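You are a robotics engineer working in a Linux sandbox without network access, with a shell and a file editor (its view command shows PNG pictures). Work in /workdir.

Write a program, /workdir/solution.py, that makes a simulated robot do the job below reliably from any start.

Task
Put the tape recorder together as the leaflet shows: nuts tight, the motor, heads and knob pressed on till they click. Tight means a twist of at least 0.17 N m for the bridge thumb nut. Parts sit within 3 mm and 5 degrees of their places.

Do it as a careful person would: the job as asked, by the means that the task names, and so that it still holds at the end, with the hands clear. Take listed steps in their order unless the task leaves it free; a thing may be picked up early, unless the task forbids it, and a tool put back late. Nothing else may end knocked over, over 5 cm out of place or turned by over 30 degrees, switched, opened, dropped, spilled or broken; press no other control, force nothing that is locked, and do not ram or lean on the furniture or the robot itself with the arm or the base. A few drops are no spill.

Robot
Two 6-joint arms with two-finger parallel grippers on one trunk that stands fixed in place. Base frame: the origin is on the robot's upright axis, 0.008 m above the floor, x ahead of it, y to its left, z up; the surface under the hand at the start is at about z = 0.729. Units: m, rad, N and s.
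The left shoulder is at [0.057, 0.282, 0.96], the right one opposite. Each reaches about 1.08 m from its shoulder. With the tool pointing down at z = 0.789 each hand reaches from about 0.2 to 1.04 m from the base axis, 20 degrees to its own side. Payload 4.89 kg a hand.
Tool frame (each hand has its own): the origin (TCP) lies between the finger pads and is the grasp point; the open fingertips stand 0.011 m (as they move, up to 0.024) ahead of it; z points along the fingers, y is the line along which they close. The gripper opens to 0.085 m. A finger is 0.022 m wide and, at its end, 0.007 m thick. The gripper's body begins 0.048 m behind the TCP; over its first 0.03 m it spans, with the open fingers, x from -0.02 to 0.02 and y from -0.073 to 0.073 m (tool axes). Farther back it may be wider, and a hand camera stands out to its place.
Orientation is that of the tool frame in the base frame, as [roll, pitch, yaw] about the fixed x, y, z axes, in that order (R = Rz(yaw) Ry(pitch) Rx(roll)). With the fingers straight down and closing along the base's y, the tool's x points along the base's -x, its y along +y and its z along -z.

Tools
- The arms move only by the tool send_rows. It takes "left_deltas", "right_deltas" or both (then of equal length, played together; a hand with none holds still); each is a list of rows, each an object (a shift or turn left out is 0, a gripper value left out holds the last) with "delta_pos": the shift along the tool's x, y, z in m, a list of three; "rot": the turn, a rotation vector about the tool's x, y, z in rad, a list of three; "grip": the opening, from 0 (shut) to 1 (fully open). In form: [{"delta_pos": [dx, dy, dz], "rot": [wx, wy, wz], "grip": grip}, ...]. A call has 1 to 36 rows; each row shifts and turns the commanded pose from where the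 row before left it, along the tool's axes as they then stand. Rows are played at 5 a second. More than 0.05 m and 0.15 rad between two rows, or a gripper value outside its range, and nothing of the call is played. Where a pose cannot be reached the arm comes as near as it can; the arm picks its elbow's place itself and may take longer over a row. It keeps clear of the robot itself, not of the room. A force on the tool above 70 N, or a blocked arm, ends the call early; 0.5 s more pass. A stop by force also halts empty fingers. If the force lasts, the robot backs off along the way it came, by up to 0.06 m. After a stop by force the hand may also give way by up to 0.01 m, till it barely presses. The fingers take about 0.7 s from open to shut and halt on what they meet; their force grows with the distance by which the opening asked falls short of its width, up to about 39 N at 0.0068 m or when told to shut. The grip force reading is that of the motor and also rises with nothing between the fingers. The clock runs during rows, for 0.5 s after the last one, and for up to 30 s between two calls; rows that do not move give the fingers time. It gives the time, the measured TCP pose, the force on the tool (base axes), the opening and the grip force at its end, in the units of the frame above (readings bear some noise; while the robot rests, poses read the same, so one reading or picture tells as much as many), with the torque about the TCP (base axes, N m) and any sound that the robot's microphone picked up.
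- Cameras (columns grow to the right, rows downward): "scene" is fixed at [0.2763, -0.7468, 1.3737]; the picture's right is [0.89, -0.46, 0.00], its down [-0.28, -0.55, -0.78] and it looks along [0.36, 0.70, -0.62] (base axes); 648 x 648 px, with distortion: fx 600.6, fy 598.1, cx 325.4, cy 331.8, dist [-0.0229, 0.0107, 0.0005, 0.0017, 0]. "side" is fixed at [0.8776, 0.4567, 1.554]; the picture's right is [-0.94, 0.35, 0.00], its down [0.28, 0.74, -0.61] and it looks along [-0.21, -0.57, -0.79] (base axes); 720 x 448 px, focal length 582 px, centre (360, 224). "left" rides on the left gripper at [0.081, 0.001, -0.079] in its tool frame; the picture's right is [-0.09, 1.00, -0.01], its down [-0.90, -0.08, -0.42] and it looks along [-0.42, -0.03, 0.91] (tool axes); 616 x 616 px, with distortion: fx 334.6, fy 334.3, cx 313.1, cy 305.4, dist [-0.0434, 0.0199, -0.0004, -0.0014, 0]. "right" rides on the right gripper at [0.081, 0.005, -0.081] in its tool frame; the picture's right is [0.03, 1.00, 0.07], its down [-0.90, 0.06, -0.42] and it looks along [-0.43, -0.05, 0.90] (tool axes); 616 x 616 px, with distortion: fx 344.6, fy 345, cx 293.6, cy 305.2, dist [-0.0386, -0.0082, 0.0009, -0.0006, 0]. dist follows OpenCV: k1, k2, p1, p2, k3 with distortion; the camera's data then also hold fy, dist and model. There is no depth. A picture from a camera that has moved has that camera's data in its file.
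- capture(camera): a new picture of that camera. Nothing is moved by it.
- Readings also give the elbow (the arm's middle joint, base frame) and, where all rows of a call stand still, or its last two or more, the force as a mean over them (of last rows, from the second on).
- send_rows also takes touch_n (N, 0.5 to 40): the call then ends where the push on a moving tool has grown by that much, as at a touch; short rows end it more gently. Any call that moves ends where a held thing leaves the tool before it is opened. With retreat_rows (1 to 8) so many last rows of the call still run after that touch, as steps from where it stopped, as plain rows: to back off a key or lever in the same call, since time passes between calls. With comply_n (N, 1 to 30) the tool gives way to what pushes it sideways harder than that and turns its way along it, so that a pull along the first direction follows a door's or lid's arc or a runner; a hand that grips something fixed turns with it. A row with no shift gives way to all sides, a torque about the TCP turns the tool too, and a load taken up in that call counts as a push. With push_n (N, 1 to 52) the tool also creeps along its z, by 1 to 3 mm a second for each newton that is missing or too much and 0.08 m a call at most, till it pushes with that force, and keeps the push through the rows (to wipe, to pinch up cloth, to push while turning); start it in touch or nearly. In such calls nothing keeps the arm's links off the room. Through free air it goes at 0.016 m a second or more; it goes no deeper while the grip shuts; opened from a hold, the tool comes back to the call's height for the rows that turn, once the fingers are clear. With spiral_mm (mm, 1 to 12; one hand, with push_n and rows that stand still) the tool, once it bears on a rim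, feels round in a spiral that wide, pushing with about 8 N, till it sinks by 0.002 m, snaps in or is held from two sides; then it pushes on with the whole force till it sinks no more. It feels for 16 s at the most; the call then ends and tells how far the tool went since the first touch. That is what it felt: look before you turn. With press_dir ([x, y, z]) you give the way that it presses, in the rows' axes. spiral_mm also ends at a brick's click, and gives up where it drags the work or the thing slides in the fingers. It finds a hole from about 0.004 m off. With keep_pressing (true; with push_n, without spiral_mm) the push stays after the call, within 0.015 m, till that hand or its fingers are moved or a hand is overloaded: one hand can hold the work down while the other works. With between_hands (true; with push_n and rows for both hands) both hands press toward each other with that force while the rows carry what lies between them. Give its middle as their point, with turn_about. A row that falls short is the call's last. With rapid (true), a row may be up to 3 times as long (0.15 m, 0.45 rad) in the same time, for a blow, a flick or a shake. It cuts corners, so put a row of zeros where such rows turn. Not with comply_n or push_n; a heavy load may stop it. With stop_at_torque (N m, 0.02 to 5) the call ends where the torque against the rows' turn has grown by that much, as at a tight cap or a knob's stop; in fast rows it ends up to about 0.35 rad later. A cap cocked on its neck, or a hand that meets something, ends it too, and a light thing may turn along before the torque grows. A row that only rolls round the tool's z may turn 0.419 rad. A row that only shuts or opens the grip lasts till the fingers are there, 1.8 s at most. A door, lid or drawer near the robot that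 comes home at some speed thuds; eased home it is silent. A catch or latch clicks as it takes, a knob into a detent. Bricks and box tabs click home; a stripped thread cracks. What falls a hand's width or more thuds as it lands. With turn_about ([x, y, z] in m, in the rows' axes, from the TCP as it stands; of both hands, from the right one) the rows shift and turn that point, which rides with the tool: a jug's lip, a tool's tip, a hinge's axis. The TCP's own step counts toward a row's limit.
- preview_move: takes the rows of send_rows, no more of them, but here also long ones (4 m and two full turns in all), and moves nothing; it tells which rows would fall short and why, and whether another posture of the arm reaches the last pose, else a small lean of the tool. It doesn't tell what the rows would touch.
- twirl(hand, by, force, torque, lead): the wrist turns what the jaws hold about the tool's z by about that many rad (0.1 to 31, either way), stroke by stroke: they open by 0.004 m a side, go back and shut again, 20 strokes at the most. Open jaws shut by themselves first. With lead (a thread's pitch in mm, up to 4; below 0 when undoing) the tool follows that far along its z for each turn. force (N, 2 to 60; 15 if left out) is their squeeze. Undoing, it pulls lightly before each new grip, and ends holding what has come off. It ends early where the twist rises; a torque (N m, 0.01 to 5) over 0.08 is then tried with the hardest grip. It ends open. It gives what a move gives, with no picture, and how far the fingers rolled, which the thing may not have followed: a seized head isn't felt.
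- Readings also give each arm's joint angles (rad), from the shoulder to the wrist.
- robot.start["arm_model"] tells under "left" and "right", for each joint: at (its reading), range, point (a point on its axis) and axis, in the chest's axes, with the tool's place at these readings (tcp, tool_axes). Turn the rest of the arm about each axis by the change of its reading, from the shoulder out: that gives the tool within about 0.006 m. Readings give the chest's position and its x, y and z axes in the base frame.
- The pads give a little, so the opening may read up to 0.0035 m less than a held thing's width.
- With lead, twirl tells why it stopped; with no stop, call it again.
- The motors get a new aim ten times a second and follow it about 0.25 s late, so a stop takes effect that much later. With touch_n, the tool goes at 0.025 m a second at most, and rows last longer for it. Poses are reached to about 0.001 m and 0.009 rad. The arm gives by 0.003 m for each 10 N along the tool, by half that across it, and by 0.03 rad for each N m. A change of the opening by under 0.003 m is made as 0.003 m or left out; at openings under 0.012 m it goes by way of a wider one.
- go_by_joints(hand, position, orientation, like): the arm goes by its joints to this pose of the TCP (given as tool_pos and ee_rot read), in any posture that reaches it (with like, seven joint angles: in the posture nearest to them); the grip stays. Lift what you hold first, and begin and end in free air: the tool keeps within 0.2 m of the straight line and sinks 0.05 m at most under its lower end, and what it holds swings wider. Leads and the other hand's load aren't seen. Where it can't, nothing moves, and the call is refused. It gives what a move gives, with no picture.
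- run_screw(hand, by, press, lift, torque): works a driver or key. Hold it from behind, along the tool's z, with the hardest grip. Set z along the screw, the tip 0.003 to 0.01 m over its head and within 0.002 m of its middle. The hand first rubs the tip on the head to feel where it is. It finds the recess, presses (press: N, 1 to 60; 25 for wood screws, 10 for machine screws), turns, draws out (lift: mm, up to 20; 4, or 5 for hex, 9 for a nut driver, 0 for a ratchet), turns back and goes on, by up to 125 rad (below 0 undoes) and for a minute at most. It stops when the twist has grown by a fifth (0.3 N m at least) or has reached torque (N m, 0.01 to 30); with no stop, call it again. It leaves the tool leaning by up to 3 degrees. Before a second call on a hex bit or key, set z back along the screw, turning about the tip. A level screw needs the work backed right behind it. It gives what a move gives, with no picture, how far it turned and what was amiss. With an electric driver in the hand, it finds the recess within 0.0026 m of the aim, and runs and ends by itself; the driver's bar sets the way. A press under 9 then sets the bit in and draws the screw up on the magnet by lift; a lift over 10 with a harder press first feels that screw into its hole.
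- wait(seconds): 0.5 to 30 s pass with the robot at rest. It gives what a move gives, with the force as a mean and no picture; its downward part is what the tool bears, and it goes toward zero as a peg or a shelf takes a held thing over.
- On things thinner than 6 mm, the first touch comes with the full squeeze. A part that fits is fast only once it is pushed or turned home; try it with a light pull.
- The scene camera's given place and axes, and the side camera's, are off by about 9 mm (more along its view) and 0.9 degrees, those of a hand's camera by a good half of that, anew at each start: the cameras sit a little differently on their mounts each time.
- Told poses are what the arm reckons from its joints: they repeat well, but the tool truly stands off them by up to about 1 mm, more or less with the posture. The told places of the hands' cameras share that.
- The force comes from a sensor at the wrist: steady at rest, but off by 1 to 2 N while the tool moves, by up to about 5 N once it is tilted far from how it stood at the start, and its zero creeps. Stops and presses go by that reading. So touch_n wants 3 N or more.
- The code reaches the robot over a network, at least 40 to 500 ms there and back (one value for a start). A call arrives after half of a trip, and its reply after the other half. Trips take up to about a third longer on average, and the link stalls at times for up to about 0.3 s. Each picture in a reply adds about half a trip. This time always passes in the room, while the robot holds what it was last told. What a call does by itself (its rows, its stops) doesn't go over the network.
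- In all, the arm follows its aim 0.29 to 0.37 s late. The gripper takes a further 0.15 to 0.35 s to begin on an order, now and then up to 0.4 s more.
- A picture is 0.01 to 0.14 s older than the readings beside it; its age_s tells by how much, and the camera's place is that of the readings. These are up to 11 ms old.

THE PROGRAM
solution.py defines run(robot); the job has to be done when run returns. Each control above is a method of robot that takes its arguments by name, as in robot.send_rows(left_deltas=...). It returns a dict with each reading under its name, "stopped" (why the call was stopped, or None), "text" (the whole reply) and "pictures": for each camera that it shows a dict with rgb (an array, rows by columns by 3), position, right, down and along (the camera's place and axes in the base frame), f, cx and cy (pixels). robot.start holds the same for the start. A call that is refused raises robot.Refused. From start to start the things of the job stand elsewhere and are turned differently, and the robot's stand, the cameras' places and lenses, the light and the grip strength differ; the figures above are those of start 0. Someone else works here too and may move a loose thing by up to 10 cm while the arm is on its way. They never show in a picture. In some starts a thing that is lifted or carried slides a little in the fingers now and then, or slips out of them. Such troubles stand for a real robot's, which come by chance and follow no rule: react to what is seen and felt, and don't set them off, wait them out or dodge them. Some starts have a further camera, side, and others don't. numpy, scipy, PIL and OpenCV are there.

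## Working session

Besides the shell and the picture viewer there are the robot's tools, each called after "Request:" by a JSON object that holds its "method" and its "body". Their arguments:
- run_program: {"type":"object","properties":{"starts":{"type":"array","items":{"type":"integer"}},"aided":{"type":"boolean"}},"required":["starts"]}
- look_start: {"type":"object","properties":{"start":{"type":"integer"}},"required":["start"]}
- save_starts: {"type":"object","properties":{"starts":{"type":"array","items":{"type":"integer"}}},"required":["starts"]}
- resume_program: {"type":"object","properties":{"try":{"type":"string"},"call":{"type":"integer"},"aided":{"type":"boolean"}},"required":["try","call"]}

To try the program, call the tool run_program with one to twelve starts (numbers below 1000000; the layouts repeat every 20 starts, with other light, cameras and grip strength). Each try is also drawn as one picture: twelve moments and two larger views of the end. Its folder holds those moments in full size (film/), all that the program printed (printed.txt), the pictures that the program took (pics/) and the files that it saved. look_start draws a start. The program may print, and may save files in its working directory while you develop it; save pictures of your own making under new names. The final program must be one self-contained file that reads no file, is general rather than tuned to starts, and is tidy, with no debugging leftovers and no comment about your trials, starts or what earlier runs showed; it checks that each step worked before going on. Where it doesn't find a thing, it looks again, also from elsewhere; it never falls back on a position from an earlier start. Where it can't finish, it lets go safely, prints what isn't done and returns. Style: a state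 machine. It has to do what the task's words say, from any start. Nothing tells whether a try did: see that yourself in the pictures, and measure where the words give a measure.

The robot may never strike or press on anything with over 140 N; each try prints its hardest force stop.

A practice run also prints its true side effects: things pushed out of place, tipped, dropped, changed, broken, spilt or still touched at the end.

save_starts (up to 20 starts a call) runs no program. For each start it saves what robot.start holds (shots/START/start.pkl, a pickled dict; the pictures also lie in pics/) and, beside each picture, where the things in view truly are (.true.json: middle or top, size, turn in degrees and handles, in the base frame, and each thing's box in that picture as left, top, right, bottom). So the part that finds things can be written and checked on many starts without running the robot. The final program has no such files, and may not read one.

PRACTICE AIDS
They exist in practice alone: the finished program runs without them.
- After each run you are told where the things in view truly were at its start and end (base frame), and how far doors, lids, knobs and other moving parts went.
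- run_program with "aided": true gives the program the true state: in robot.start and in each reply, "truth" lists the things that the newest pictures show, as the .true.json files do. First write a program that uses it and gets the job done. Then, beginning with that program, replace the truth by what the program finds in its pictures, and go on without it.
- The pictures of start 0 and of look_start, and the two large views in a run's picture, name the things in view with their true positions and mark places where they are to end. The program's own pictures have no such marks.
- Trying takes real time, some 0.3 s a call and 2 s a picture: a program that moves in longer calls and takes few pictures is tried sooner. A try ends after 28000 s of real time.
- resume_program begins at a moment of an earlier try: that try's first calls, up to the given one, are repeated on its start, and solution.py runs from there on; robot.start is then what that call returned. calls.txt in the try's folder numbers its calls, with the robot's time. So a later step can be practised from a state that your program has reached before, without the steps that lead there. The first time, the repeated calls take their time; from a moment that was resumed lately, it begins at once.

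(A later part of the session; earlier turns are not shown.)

View /workdir/v/scenes0.png

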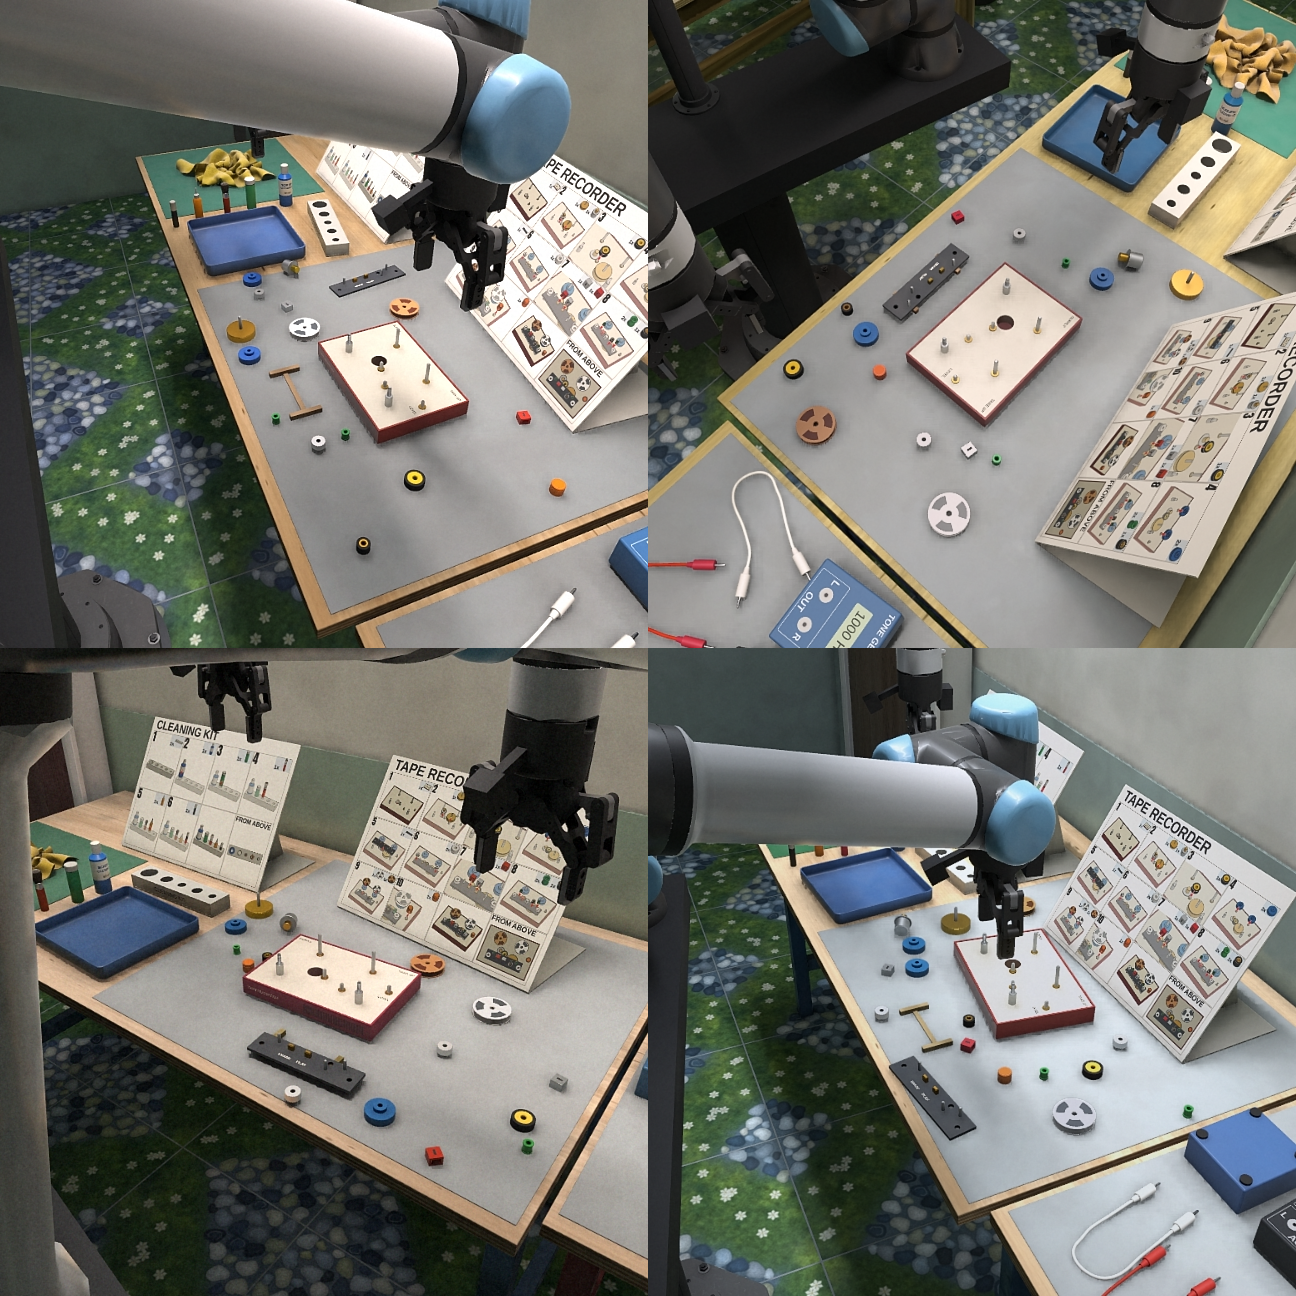

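View /workdir/v/scenes1.png

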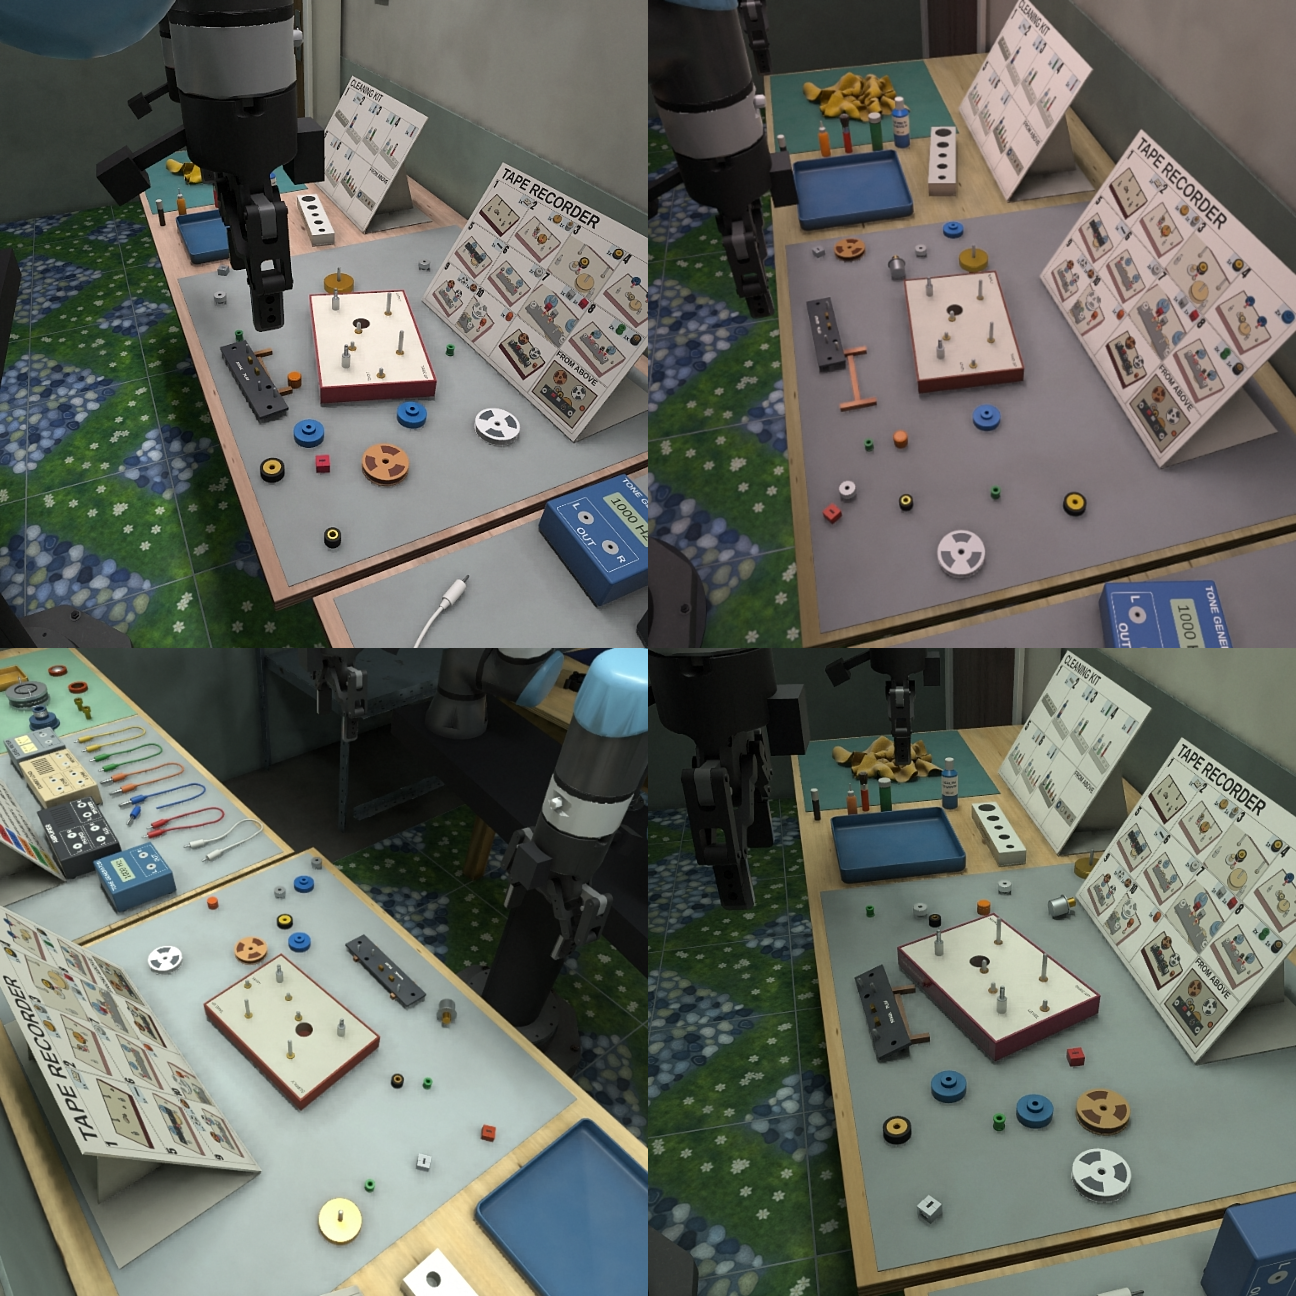

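View /workdir/v/scenes2.png

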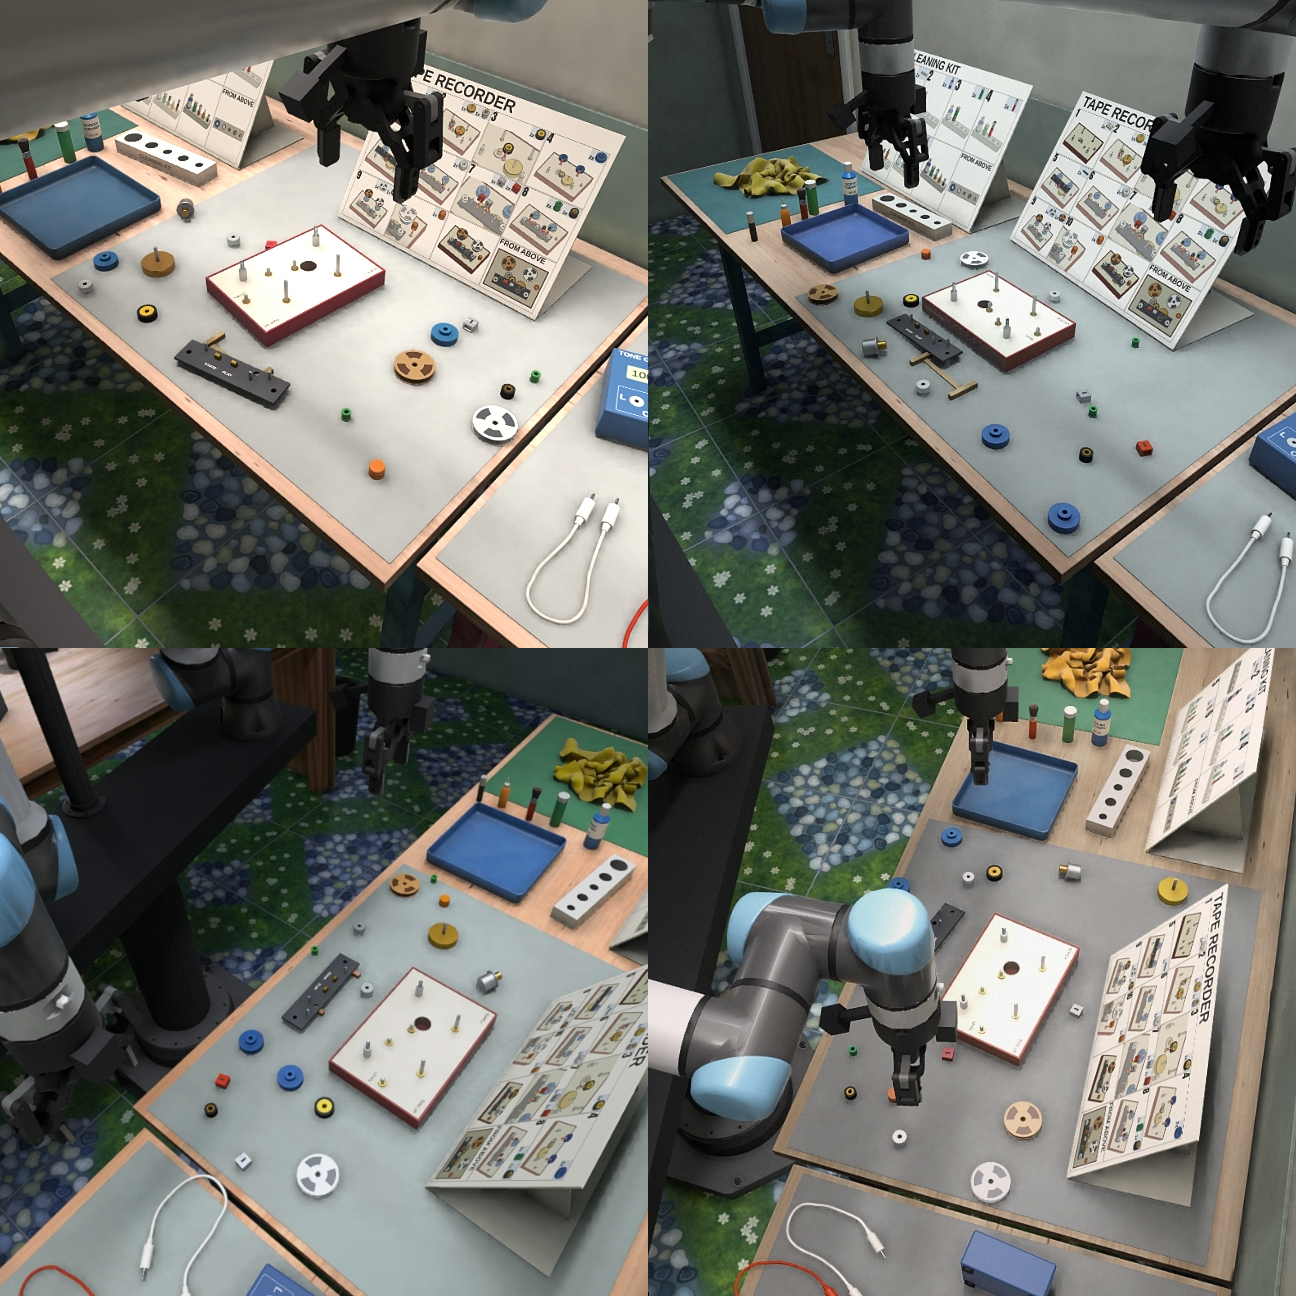

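View /workdir/v/scenes3.png

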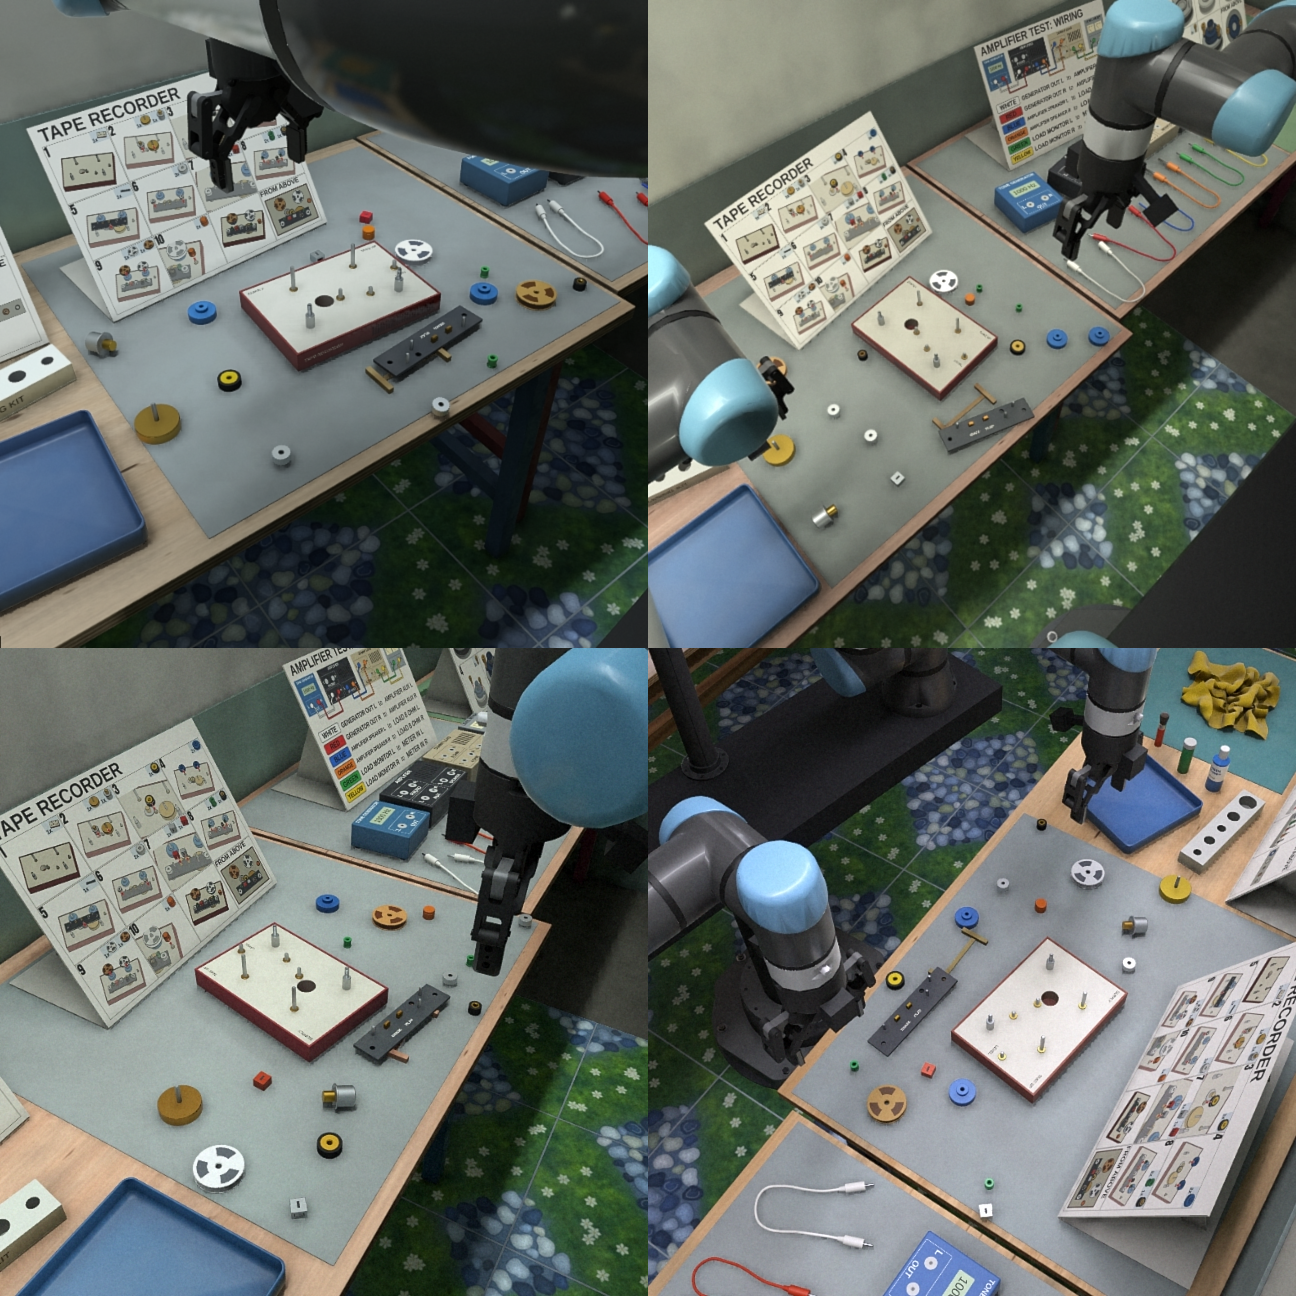

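View /workdir/v/scenes4.png

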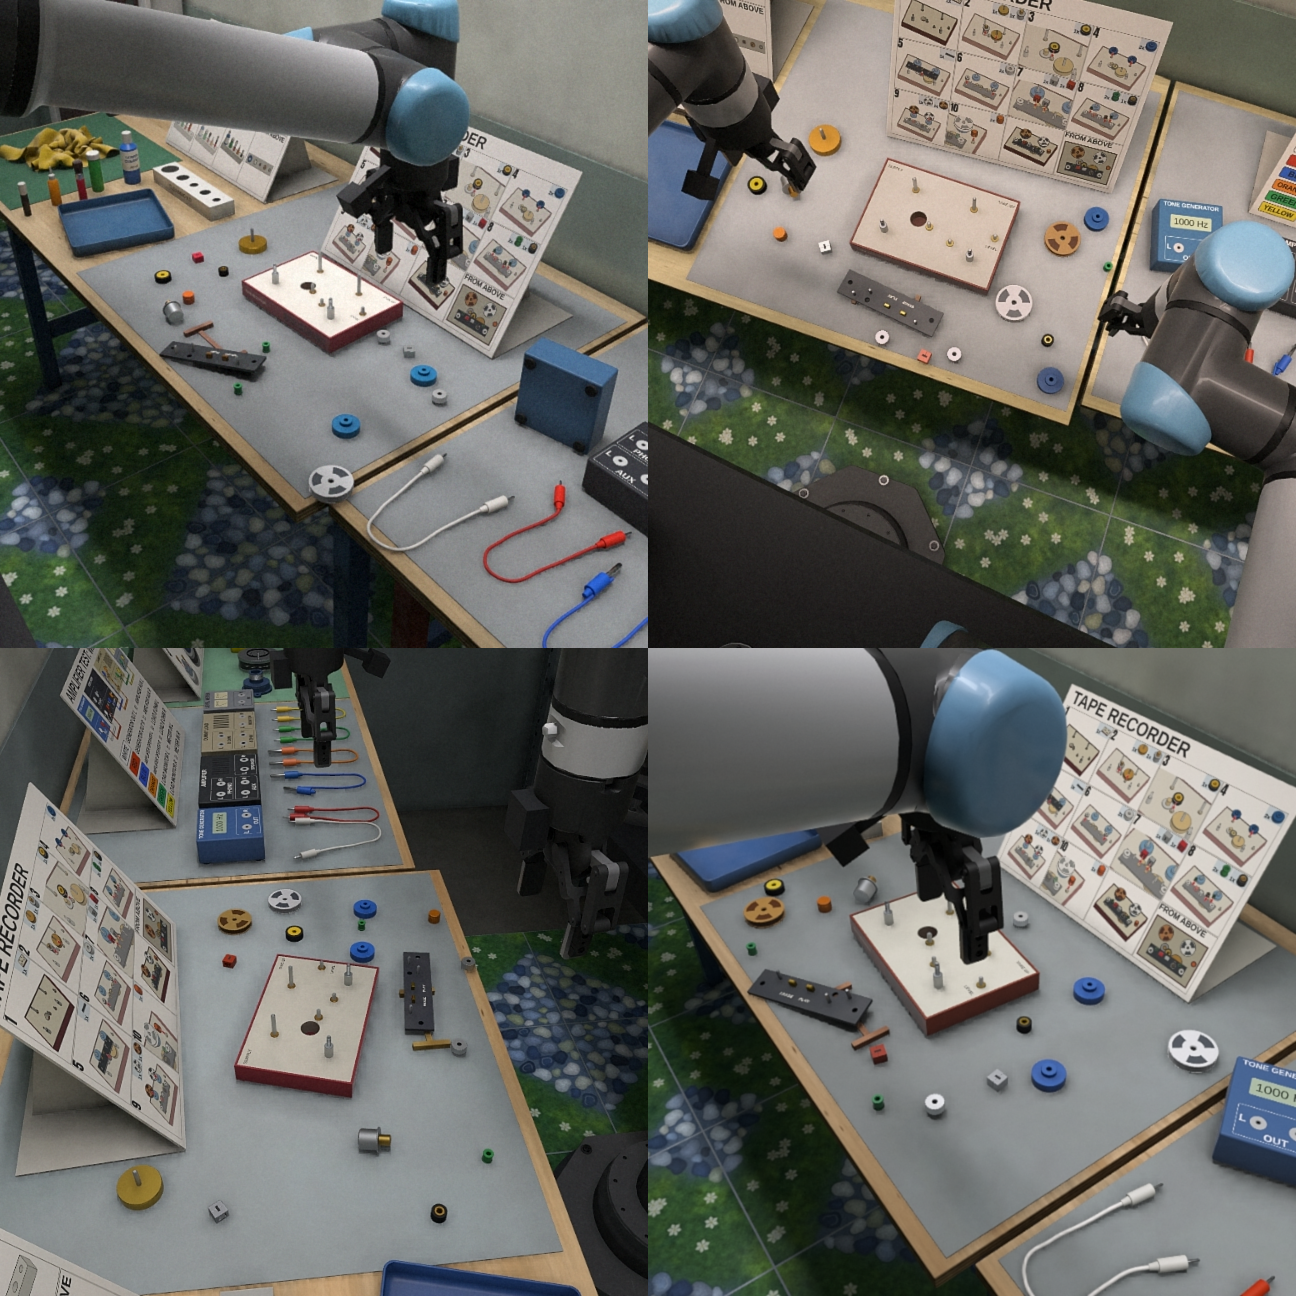

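```bash
cd /workdir && mkdir -p dev && cat > dev/cam.py <<'EOF'
import numpy as np, cv2, json
def load(path):
    d=json.load(open(path.replace('.png','.json')))
    d['rgb']=cv2.imread(path)[:,:,::-1].copy()
    return d
class Cam:
    def __init__(s,p):
        s.rgb=p['rgb']; s.pos=np.array(p['position'],float)
        R=np.array([p['right'],p['down'],p['along']],float).T
        u,_,vt=np.linalg.svd(R); s.R=u@vt
        s.K=np.array([[p['f'],0,p['cx']],[0,p.get('fy',p['f']),p['cy']],[0,0,1.]])
        s.dist=np.array(p.get('dist',[0]*5),float)
    def rays(s,uv):
        uv=np.array(uv,float).reshape(-1,1,2)
        n=cv2.undistortPoints(uv,s.K,s.dist).reshape(-1,2)
        d=np.c_[n,np.ones(len(n))]@s.R.T
        return d/np.linalg.norm(d,axis=1,keepdims=True)
    def at(s,uv,z):
        d=s.rays(uv); return s.pos+d*((z-s.pos[2])/d[:,2:3])
    def proj(s,P):
        P=(np.array(P,float).reshape(-1,3)-s.pos)@s.R
        return cv2.projectPoints(P,np.zeros(3),np.zeros(3),s.K,s.dist)[0].reshape(-1,2)
def tri(obs):
    A=np.zeros((3,3));b=np.zeros(3)
    for c,uv in obs:
        d=c.rays([uv])[0];M=np.eye(3)-np.outer(d,d);A+=M;b+=M@c.pos
    return np.linalg.solve(A,b)
EOF
python3 -c "
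import sys; sys.path.insert(0,'dev')
from cam import *
r=Cam(load('shots/0/pics/000_right.png')); sd=Cam(load('shots/0/pics/000_side.png')); sc=Cam(load('shots/0/pics/000_scene.png'))
print(r.at([(238,382),(538,437)],0.729))
print(sd.at([(237,358)],0.729))
for z in (.9,.95,1.0): print(sd.at([(68,288),(103,66)],z))
print(r.at([(180,319)],0.74))
"

```

```text
[[ 0.85776644 -0.37393266  0.729     ]
 [ 0.91982976  0.03553868  0.729     ]]
[[0.92119495 0.03939695 0.729     ]]
[[ 1.09647274 -0.04736226  0.9       ]
 [ 1.00846757 -0.50664011  0.9       ]]
[[ 1.07973935 -0.00882539  0.95      ]
 [ 0.9984624  -0.43299025  0.95      ]]
[[ 1.06300596  0.02971148  1.        ]
 [ 0.98845724 -0.3593404   1.        ]]
[[ 0.7635544  -0.43659485  0.74      ]]
```

```bash
cd /workdir && cat > dev/base0.py <<'EOF'
import numpy as np, cv2, time, pickle
from scipy.spatial.transform import Rotation as Rot
DOWN=np.array([[-1.,0,0],[0,1,0],[0,0,-1]])
def Rz(a): return Rot.from_rotvec([0,0,a]).as_matrix()
def Ry(a): return Rot.from_rotvec([0,a,0]).as_matrix()
def Rx(a): return Rot.from_rotvec([a,0,0]).as_matrix()
class Bot:
    def __init__(s,robot):
        s.r=robot; s.last=robot.start
        s.mount={}
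        for h in ('left','right'):
            if h in robot.start['pictures']:
                p=robot.start['pictures'][h]; P,R=s.pose(h)
                s.mount[h]=(R.T@(np.array(p['position'])-P), R.T@np.array([p['right'],p['down'],p['along']]).T)
    def pose(s,h):
        return np.array(s.last[h+'_tool_pos']),Rot.from_euler('xyz',s.last[h+'_ee_rot']).as_matrix()
    def rows(s,h,p,R,step=0.045,rstep=0.14,grip=None):
        p0,R0=s.pose(h)
        if R is None: R=R0
        w=Rot.from_matrix(R0.T@R).as_rotvec()
        n=int(max(1,np.ceil(np.linalg.norm(p-p0)/step),np.ceil(np.linalg.norm(w)/rstep)))
        rows=[]
        for i in range(n):
            Ri=R0@Rot.from_rotvec(w*i/n).as_matrix()
            rows.append({'delta_pos':(Ri.T@(p-p0)/n).tolist(),'rot':(w/n).tolist()})
            if grip is not None: rows[-1]['grip']=grip
        return rows
    def send(s,h,rows,**k):
        t=time.time()
        s.last=s.r.send_rows(**{h+'_deltas':rows},**k)
        s.dt=time.time()-t
        return s.last
    def goto(s,h,p,R=None,step=0.045,rstep=0.14,grip=None,**k):
        return s.send(h,s.rows(h,np.array(p,float),R,step,rstep,grip),**k)
    def look(s,h,target,along,dist,right):
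        along=np.array(along,float);along/=np.linalg.norm(along)
        right=np.array(right,float);right-=along*(right@along);right/=np.linalg.norm(right)
        Rc=np.array([right,np.cross(along,right),along]).T
        mp,mR=s.mount[h]
        R=Rot.from_matrix(Rc@mR.T).as_matrix()
        return np.array(target)-along*dist-R@mp,R
EOF
cat dev/base0.py > solution.py; cat >> solution.py <<'EOF'
def run(robot):
    b=Bot(robot)
    print([a for a in dir(robot) if not a.startswith('_')])
    BR=np.array([0.858,-0.374,0.729]);BL=np.array([0.920,0.0355,0.729]);up=np.array([0.137,-0.021,0.27])
    rt=(BL-BR)/np.linalg.norm(BL-BR)
    n=np.cross(rt,up);n/=np.linalg.norm(n)
    print(n)
    first=True
    for v in (0.72,0.45,0.2):
        for u in (0.125,0.375,0.625,0.875):
            tgt=BR+(BL-BR)*u+up*v
            al=n+np.array([0,0,-0.15 if v>0.3 else -0.4])
            p,R=b.look('right',tgt,al,0.16,rt)
            p=p+np.array([0,0,0.01])
            r=b.goto('right',p,R)
            print(b.dt,r['stopped'],list(r['pictures']),p,r['right_tool_pos'])
            if first: print(r['text']);print(list(r));first=False
            t=time.time();c=robot.capture(camera='right');print(time.time()-t,list(c))
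    b.goto('right',[0.6,-0.3,1.0],DOWN)
EOF
```

```text
(no output)
```

Request:
{"method": "run_program", "body": {"starts": [0], "aided": true}}

```text
start 0: the program ran to its end; ended at 28 s after 25 calls; force stops 0; side effects: none; picture: runs/002_start0/film.png
truly, at the start (base frame, m): tape recorder case middle [0.676, -0.162, 0.762], turned -93.0 degrees; capstan flywheel middle [0.513, 0.063, 0.749], turned -39.0 degrees; idler wheel middle [0.606, -0.342, 0.735], turned -169.0 degrees; reel platter middle [0.591, 0.211, 0.737], turned -2.0 degrees; reel platter middle [0.503, -0.004, 0.737], turned 64.0 degrees; head bridge middle [0.794, 0.11, 0.738], turned 4.0 degrees; pinch roller middle [0.497, -0.397, 0.735], turned -3.0 degrees; tape guide middle [0.486, -0.158, 0.736], turned 28.0 degrees; tape guide middle [0.562, -0.231, 0.736], turned 146.0 degrees; full tape reel middle [0.804, -0.007, 0.735], turned -10.0 degrees; empty tape reel middle [0.615, 0.019, 0.735], turned 39.0 degrees; tape motor middle [0.673, 0.205, 0.743], turned 108.0 degrees; bridge thumb nut middle [0.584, 0.155, 0.736], turned -109.0 degrees; bridge thumb nut middle [0.52, -0.23, 0.736], turned 69.0 degrees; erase head middle [0.812, -0.319, 0.735], turned 160.0 degrees; play head middle [0.615, 0.095, 0.735], turned 7.0 degrees
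truly, at the end (base frame, m): tape recorder case middle [0.676, -0.162, 0.762], turned -93.0 degrees; capstan flywheel middle [0.513, 0.063, 0.749], turned -39.0 degrees; idler wheel middle [0.606, -0.342, 0.735], turned -169.0 degrees; reel platter middle [0.591, 0.211, 0.737], turned -2.0 degrees; reel platter middle [0.503, -0.004, 0.737], turned 64.0 degrees; head bridge middle [0.794, 0.11, 0.738], turned 4.0 degrees; pinch roller middle [0.497, -0.397, 0.735], turned -3.0 degrees; tape guide middle [0.486, -0.158, 0.736], turned 28.0 degrees; tape guide middle [0.562, -0.231, 0.736], turned 146.0 degrees; full tape reel middle [0.804, -0.007, 0.735], turned -10.0 degrees; empty tape reel middle [0.615, 0.019, 0.735], turned 39.0 degrees; tape motor middle [0.673, 0.205, 0.743], turned 108.0 degrees; bridge thumb nut middle [0.584, 0.155, 0.736], turned -109.0 degrees; bridge thumb nut middle [0.52, -0.23, 0.736], turned 69.0 degrees; erase head middle [0.812, -0.319, 0.735], turned 160.0 degrees; play head middle [0.615, 0.095, 0.735], turned 7.0 degrees
 1.11, 2.4, 1.548, 0.112]
right_elbow: [0.3521, -0.4311, 1.268]
right joints allow a turn about the tool's z of: [2.793, -3.142]
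chest position: [-0.0003, -0.0001, 0.9601]
chest axes: [[1.0, 0.0, 0.0001], [0.0, 1.0, -0.0001], [-0.0001, 0.0001, 1.0]]
['stopped', 'text', 'time', 'left_tool_pos', 'left_ee_rot', 'left_ft_force', 'left_wrist_torque', 'left_finger_gap', 'left_finger_force', 'left_joint angles', 'left_elbow', 'right_tool_pos', 'right_ee_rot', 'right_ft_force', 'right_wrist_torque', 'right_finger_gap', 'right_finger_force', 'right_joint angles', 'right_elbow', "right joints allow a turn about the tool's z of", 'chest position', 'chest axes', 'truth', 'pictures']
0.6411116123199463 ['stopped', 'text', 'taken', 'truth', 'pictures']
1.199021339416504 None [] [ 0.95801328 -0.23294929  0.99520332] [0.9576, -0.2347, 0.9943]
0.5937836170196533 ['stopped', 'text', 'taken', 'truth', 'pictures']
0.9702274799346924 None [] [ 0.97351328 -0.13057429  0.99520332] [0.9738, -0.1299, 0.9947]
0.8632855415344238 ['stopped', 'text', 'taken', 'truth', 'pictures']
0.9356918334960938 None [] [ 0.98901328 -0.02819929  0.99520332] [0.9862, -0.036, 0.9949]
0.6697237491607666 ['stopped', 'text', 'taken', 'truth', 'pictures']
1.8717539310455322 None [] [ 0.90552328 -0.32965429  0.92230332] [0.9056, -0.3282, 0.9223]
0.5952122211456299 ['stopped', 'text', 'taken', 'truth', 'pictures']
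0.7484757900238037 None [] [ 0.92102328 -0.22727929  0.92230332] [0.921, -0.2273, 0.9224]
0.8043372631072998 ['stopped', 'text', 'taken', 'truth', 'pictures']
0.953864336013794 None [] [ 0.93652328 -0.12490429  0.92230332] [0.9374, -0.1251, 0.9215]
0.5878117084503174 ['stopped', 'text', 'taken', 'truth', 'pictures']
1.3553974628448486 None [] [ 0.95202328 -0.02252929  0.92230332] [0.9517, -0.024, 0.9223]
0.6031262874603271 ['stopped', 'text', 'taken', 'truth', 'pictures']
1.811403751373291 None [] [ 0.8817992  -0.32599796  0.85761559] [0.8813, -0.3244, 0.8571]
0.7993025779724121 ['stopped', 'text', 'taken', 'truth', 'pictures']
0.7733726501464844 None [] [ 0.8972992  -0.22362296  0.85761559] [0.8971, -0.2236, 0.8573]
0.5667376518249512 ['stopped', 'text', 'taken', 'truth', 'pictures']
0.7544395923614502 None [] [ 0.9127992  -0.12124796  0.85761559] [0.913, -0.1216, 0.858]
0.5748429298400879 ['stopped', 'text', 'taken', 'truth', 'pictures']
1.2829716205596924 None [] [ 0.9282992  -0.01887296  0.85761559] [0.9281, -0.0197, 0.8582]
0.806370735168457 ['stopped', 'text', 'taken', 'truth', 'pictures']
```

```bash
cd /workdir && ls runs/002_start0 runs/002_start0/*/ | head -80; head -30 runs/002_start0/printed.txt; head runs/002_start0/calls.txt; python3 -c "
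import cv2,glob,numpy as np
fs=sorted(glob.glob('runs/002_start0/pics/*right.png'));print(fs)
ims=[cv2.rotate(cv2.imread(f),cv2.ROTATE_180) for f in fs[-12:]]
ims=[im[170:470,150:480] for im in ims]
g=np.vstack([np.hstack(ims[4*k:4*k+4][::-1]) for k in range(3)])
cv2.imwrite('v/leaf.png',cv2.resize(g,None,fx=1.5,fy=1.5,interpolation=cv2.INTER_CUBIC))
"
```

```text
runs/002_start0:
calls.txt
film
film.png
pics
printed.txt
solution.py

runs/002_start0/film/:
00_0s.png
01_0s.png
02_6s.png
03_6s.png
04_12s.png
05_12s.png
06_19s.png
07_19s.png
08_24s.png
09_24s.png
10_28s.png
11_28s.png

runs/002_start0/pics/:
000_left.json
000_left.png
000_right.json
000_right.png
000_scene.json
000_scene.png
000_side.json
000_side.png
002_right.json
002_right.png
004_right.json
004_right.png
007_right.json
007_right.png
009_right.json
009_right.png
011_right.json
011_right.png
014_right.json
014_right.png
016_right.json
016_right.png
018_right.json
018_right.png
021_right.json
021_right.png
023_right.json
023_right.png
025_right.json
025_right.png
028_right.json
028_right.png
['Refused', 'start']
[ 0.87960767 -0.13317625 -0.4566776 ]
1.163426160812378 None [] [ 0.94251328 -0.33532429  0.99520332] [0.943, -0.3344, 0.9959]
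time: 2.1
left_tool_pos: [0.6282, 0.2744, 0.9827]
left_ee_rot: [3.141, 0.002, 3.14]
left_ft_force: [0.3, -0.2, 0.2]
left_wrist_torque: [0.01, 0.05, 0.0]
left_finger_gap: 0.0851
left_finger_force: 0.0
left_joint angles: [0.021, 0.255, 0.0, 1.7, 1.955, 1.571, 0.019]
left_elbow: [0.1671, 0.411, 1.371]
right_tool_pos: [0.943, -0.3344, 0.9959]
right_ee_rot: [3.053, 0.525, 2.951]
right_ft_force: [-0.5, 0.7, 0.8]
right_wrist_torque: [-0.14, 0.0, -0.06]
right_finger_gap: 0.0851
right_finger_force: 0.1
right_joint angles: [-0.061, 0.759, 0.0, 1.11, 2.4, 1.548, 0.112]
right_elbow: [0.3521, -0.4311, 1.268]
right joints allow a turn about the tool's z of: [2.793, -3.142]
chest position: [-0.0003, -0.0001, 0.9601]
chest axes: [[1.0, 0.0, 0.0001], [0.0, 1.0, -0.0001], [-0.0001, 0.0001, 1.0]]
['stopped', 'text', 'time', 'left_tool_pos', 'left_ee_rot', 'left_ft_force', 'left_wrist_torque', 'left_finger_gap', 'left_finger_force', 'left_joint angles', 'left_elbow', 'right_tool_pos', 'right_ee_rot', 'right_ft_force', 'right_wrist_torque', 'right_finger_gap', 'right_finger_force', 'right_joint angles', 'right_elbow', "right joints allow a turn about the tool's z of", 'chest position', 'chest axes', 'truth', 'pictures']
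0.6411116123199463 ['stopped', 'text', 'taken', 'truth', 'pictures']
1.199021339416504 None [] [ 0.95801328 -0.23294929  0.99520332] [0.9576, -0.2347, 0.9943]
0.5937836170196533 ['stopped', 'text', 'taken', 'truth', 'pictures']
0.9702274799346924 None [] [ 0.97351328 -0.13057429  0.99520332] [0.9738, -0.1299, 0.9947]
0.8632855415344238 ['stopped', 'text', 'taken', 'truth', 'pictures']
0.9356918334960938 None [] [ 0.98901328 -0.02819929  0.99520332] [0.9862, -0.036, 0.9949]
1 2.1 s send_rows
2 2.2 s capture
3 4.4 s send_rows
4 4.5 s capture
5 5.8 s send_rows
6 5.9 s capture
7 7.5 s send_rows
8 7.5 s capture
9 10.7 s send_rows
10 10.8 s capture
['runs/002_start0/pics/000_right.png', 'runs/002_start0/pics/002_right.png', 'runs/002_start0/pics/004_right.png', 'runs/002_start0/pics/007_right.png', 'runs/002_start0/pics/009_right.png', 'runs/002_start0/pics/011_right.png', 'runs/002_start0/pics/014_right.png', 'runs/002_start0/pics/016_right.png', 'runs/002_start0/pics/018_right.png', 'runs/002_start0/pics/021_right.png', 'runs/002_start0/pics/023_right.png', 'runs/002_start0/pics/025_right.png', 'runs/002_start0/pics/028_right.png']
```

View /workdir/v/leaf.png

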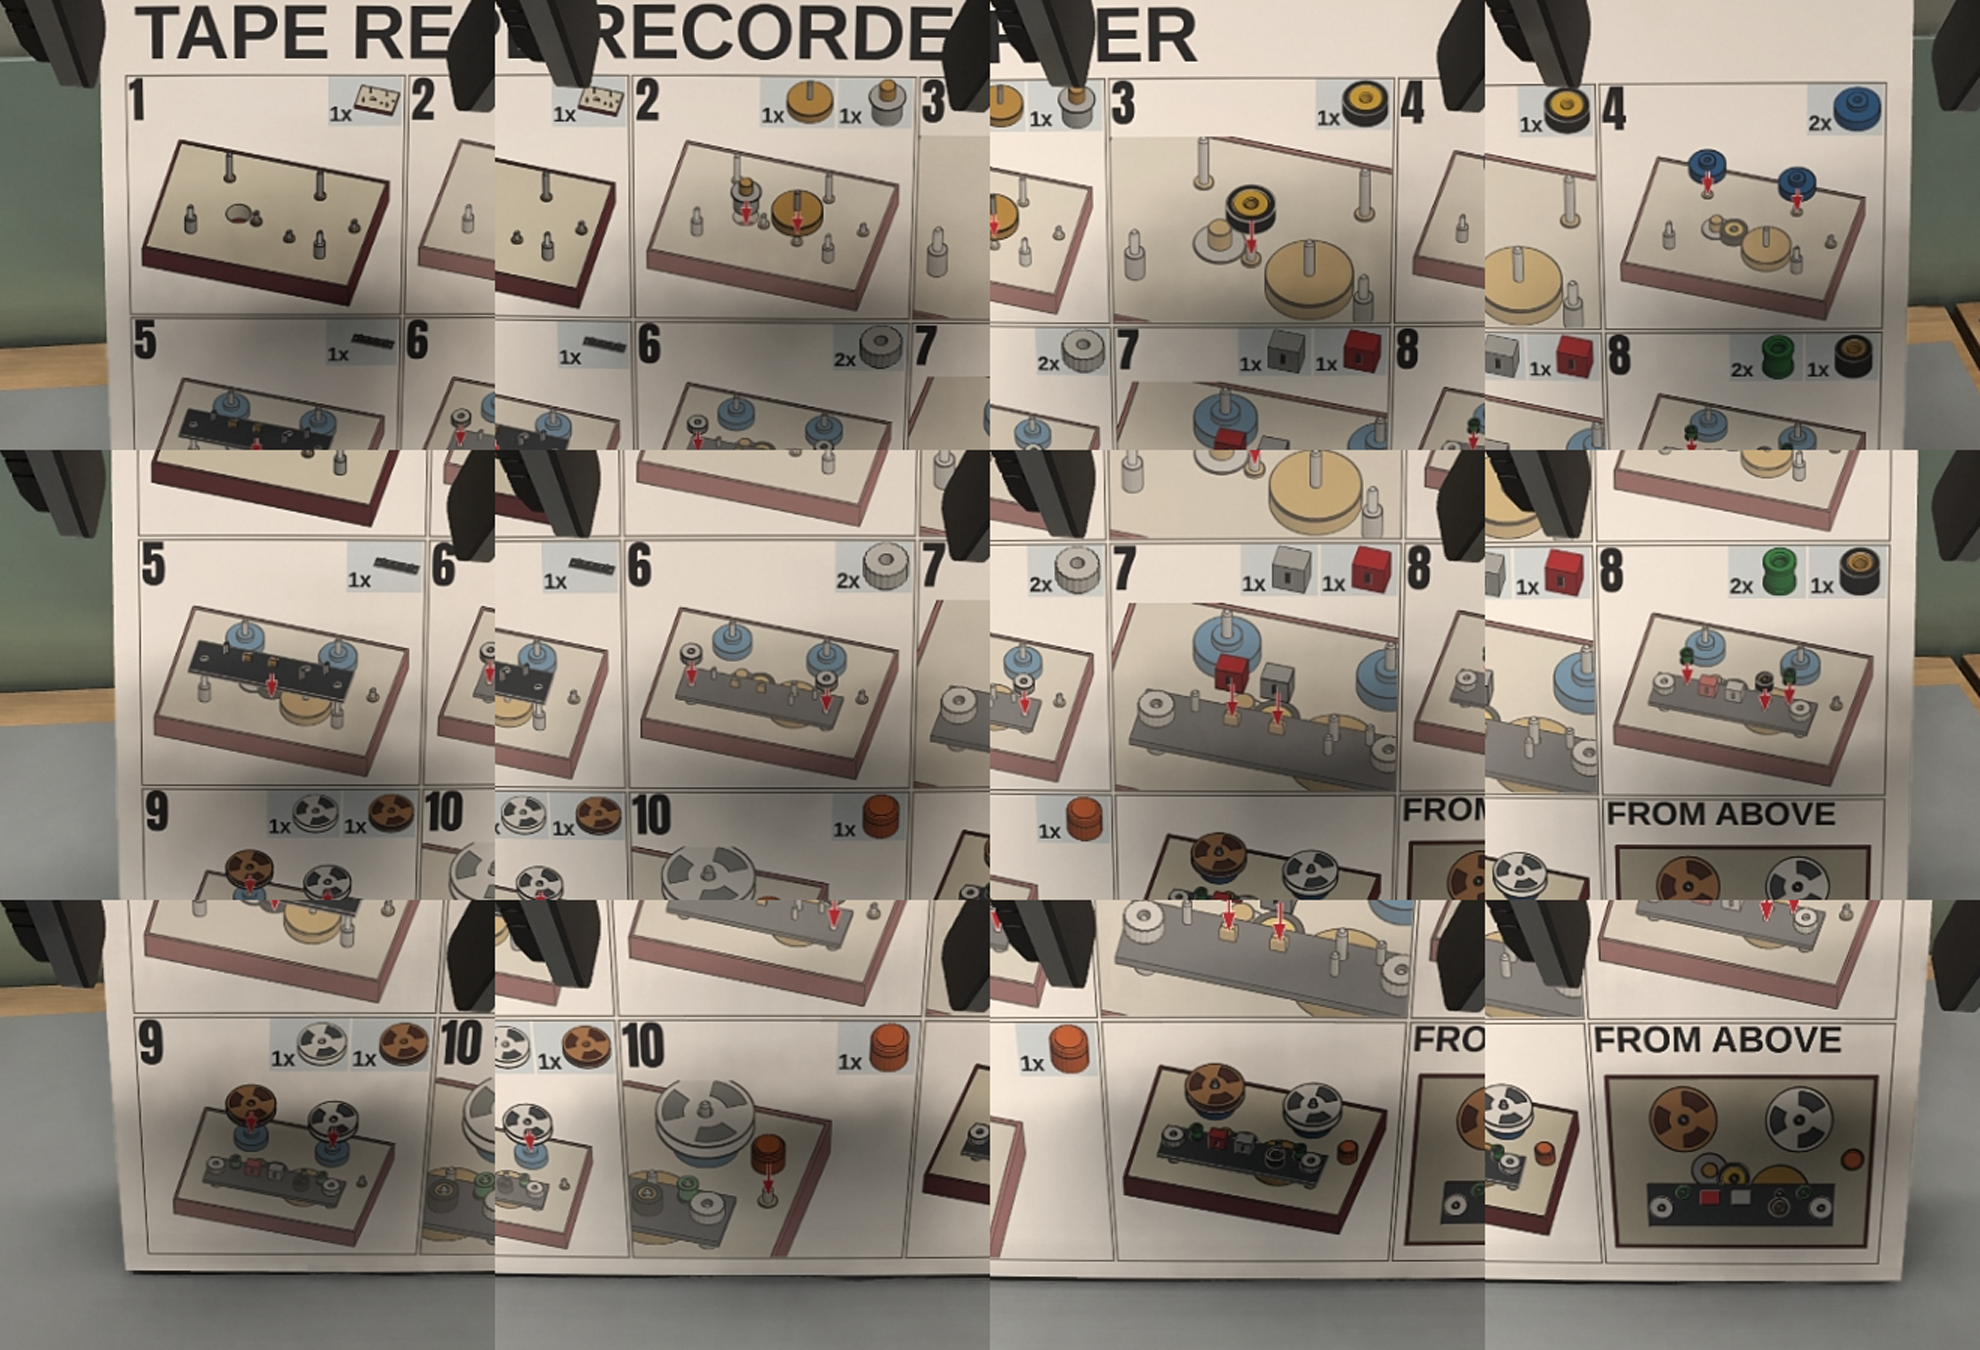

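```bash
cd /workdir && cat dev/base0.py > solution.py; cat >> solution.py <<'EOF'
def run(robot):
    b=Bot(robot)
    print(robot.start['truth'] if not isinstance(robot.start['truth'],list) else robot.start['truth'][:2])
    log=[]
    def shot(h,tag):
        b.last=robot.wait(seconds=0.5)
        c=robot.capture(camera=h)
        if not log: print(c['text'],c['taken'])
        log.append(dict(tag=tag,hand=h,pic=c['pictures'][h],read={k:v for k,v in b.last.items() if k not in('pictures','text')}))
    def view(h,tgt,az,el,d,tag):
        al=np.array([np.cos(az)*np.cos(el),np.sin(az)*np.cos(el),-np.sin(el)])
        p,R=b.look(h,np.array(tgt),al,d,[-np.sin(az),np.cos(az),0])
        r=b.goto(h,p,R)
        print(tag,r['stopped'],np.round(p-r[h+'_tool_pos'],4))
        shot(h,tag)
    D=np.radians
    case=[0.676,-0.162,0.76]
    for az,el,d in [(0,65,.2),(0,90,.2),(60,65,.2),(100,60,.22),(-60,65,.2),(-100,60,.22),(0,35,.2),(0,65,.3),(30,45,.18),(-30,80,.18)]:
        view('right',case,D(az),D(el),d,'case')
    for nm,t in [('knob',[.7636,-.4366,.737]),('erase',[.812,-.319,.735]),('idler',[.606,-.342,.735]),('pinch',[.497,-.397,.735]),('nut',[.52,-.23,.736]),('guide',[.486,-.158,.736])]:
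        view('right',t,0,D(80),.145,nm)
        view('right',t,D(-40),D(35),.09,nm)
        b.goto('right',b.pose('right')[0]+[0,0,.1])
    b.goto('right',[0.55,-0.45,1.0],DOWN)
    for az,el,d in [(0,65,.2),(0,90,.2),(60,65,.2),(-60,65,.2),(-100,60,.22),(0,35,.2),(0,65,.3),(30,45,.18),(-30,80,.18)]:
        view('left',case,D(az),D(el),d,'case')
    for nm,t,az in [('bridge',[.794,.11,.738],90),('motor',[.673,.205,.743],18),('motor',[.673,.205,.743],108),('play',[.615,.095,.735],-83),('play',[.615,.095,.735],97),('fly',[.513,.063,.745],0),('platter',[.591,.211,.737],0),('empty',[.615,.019,.735],-90),('full',[.804,-.007,.735],0)]:
        view('left',t,D(az),D(80),.155,nm)
        view('left',t,D(az),D(35),.11,nm)
        b.goto('left',b.pose('left')[0]+[0,0,.1])
    b.goto('left',[0.6,0.3,1.0],DOWN)
    pickle.dump(log,open('log.pkl','wb'))
EOF
```

```text
(no output)
```

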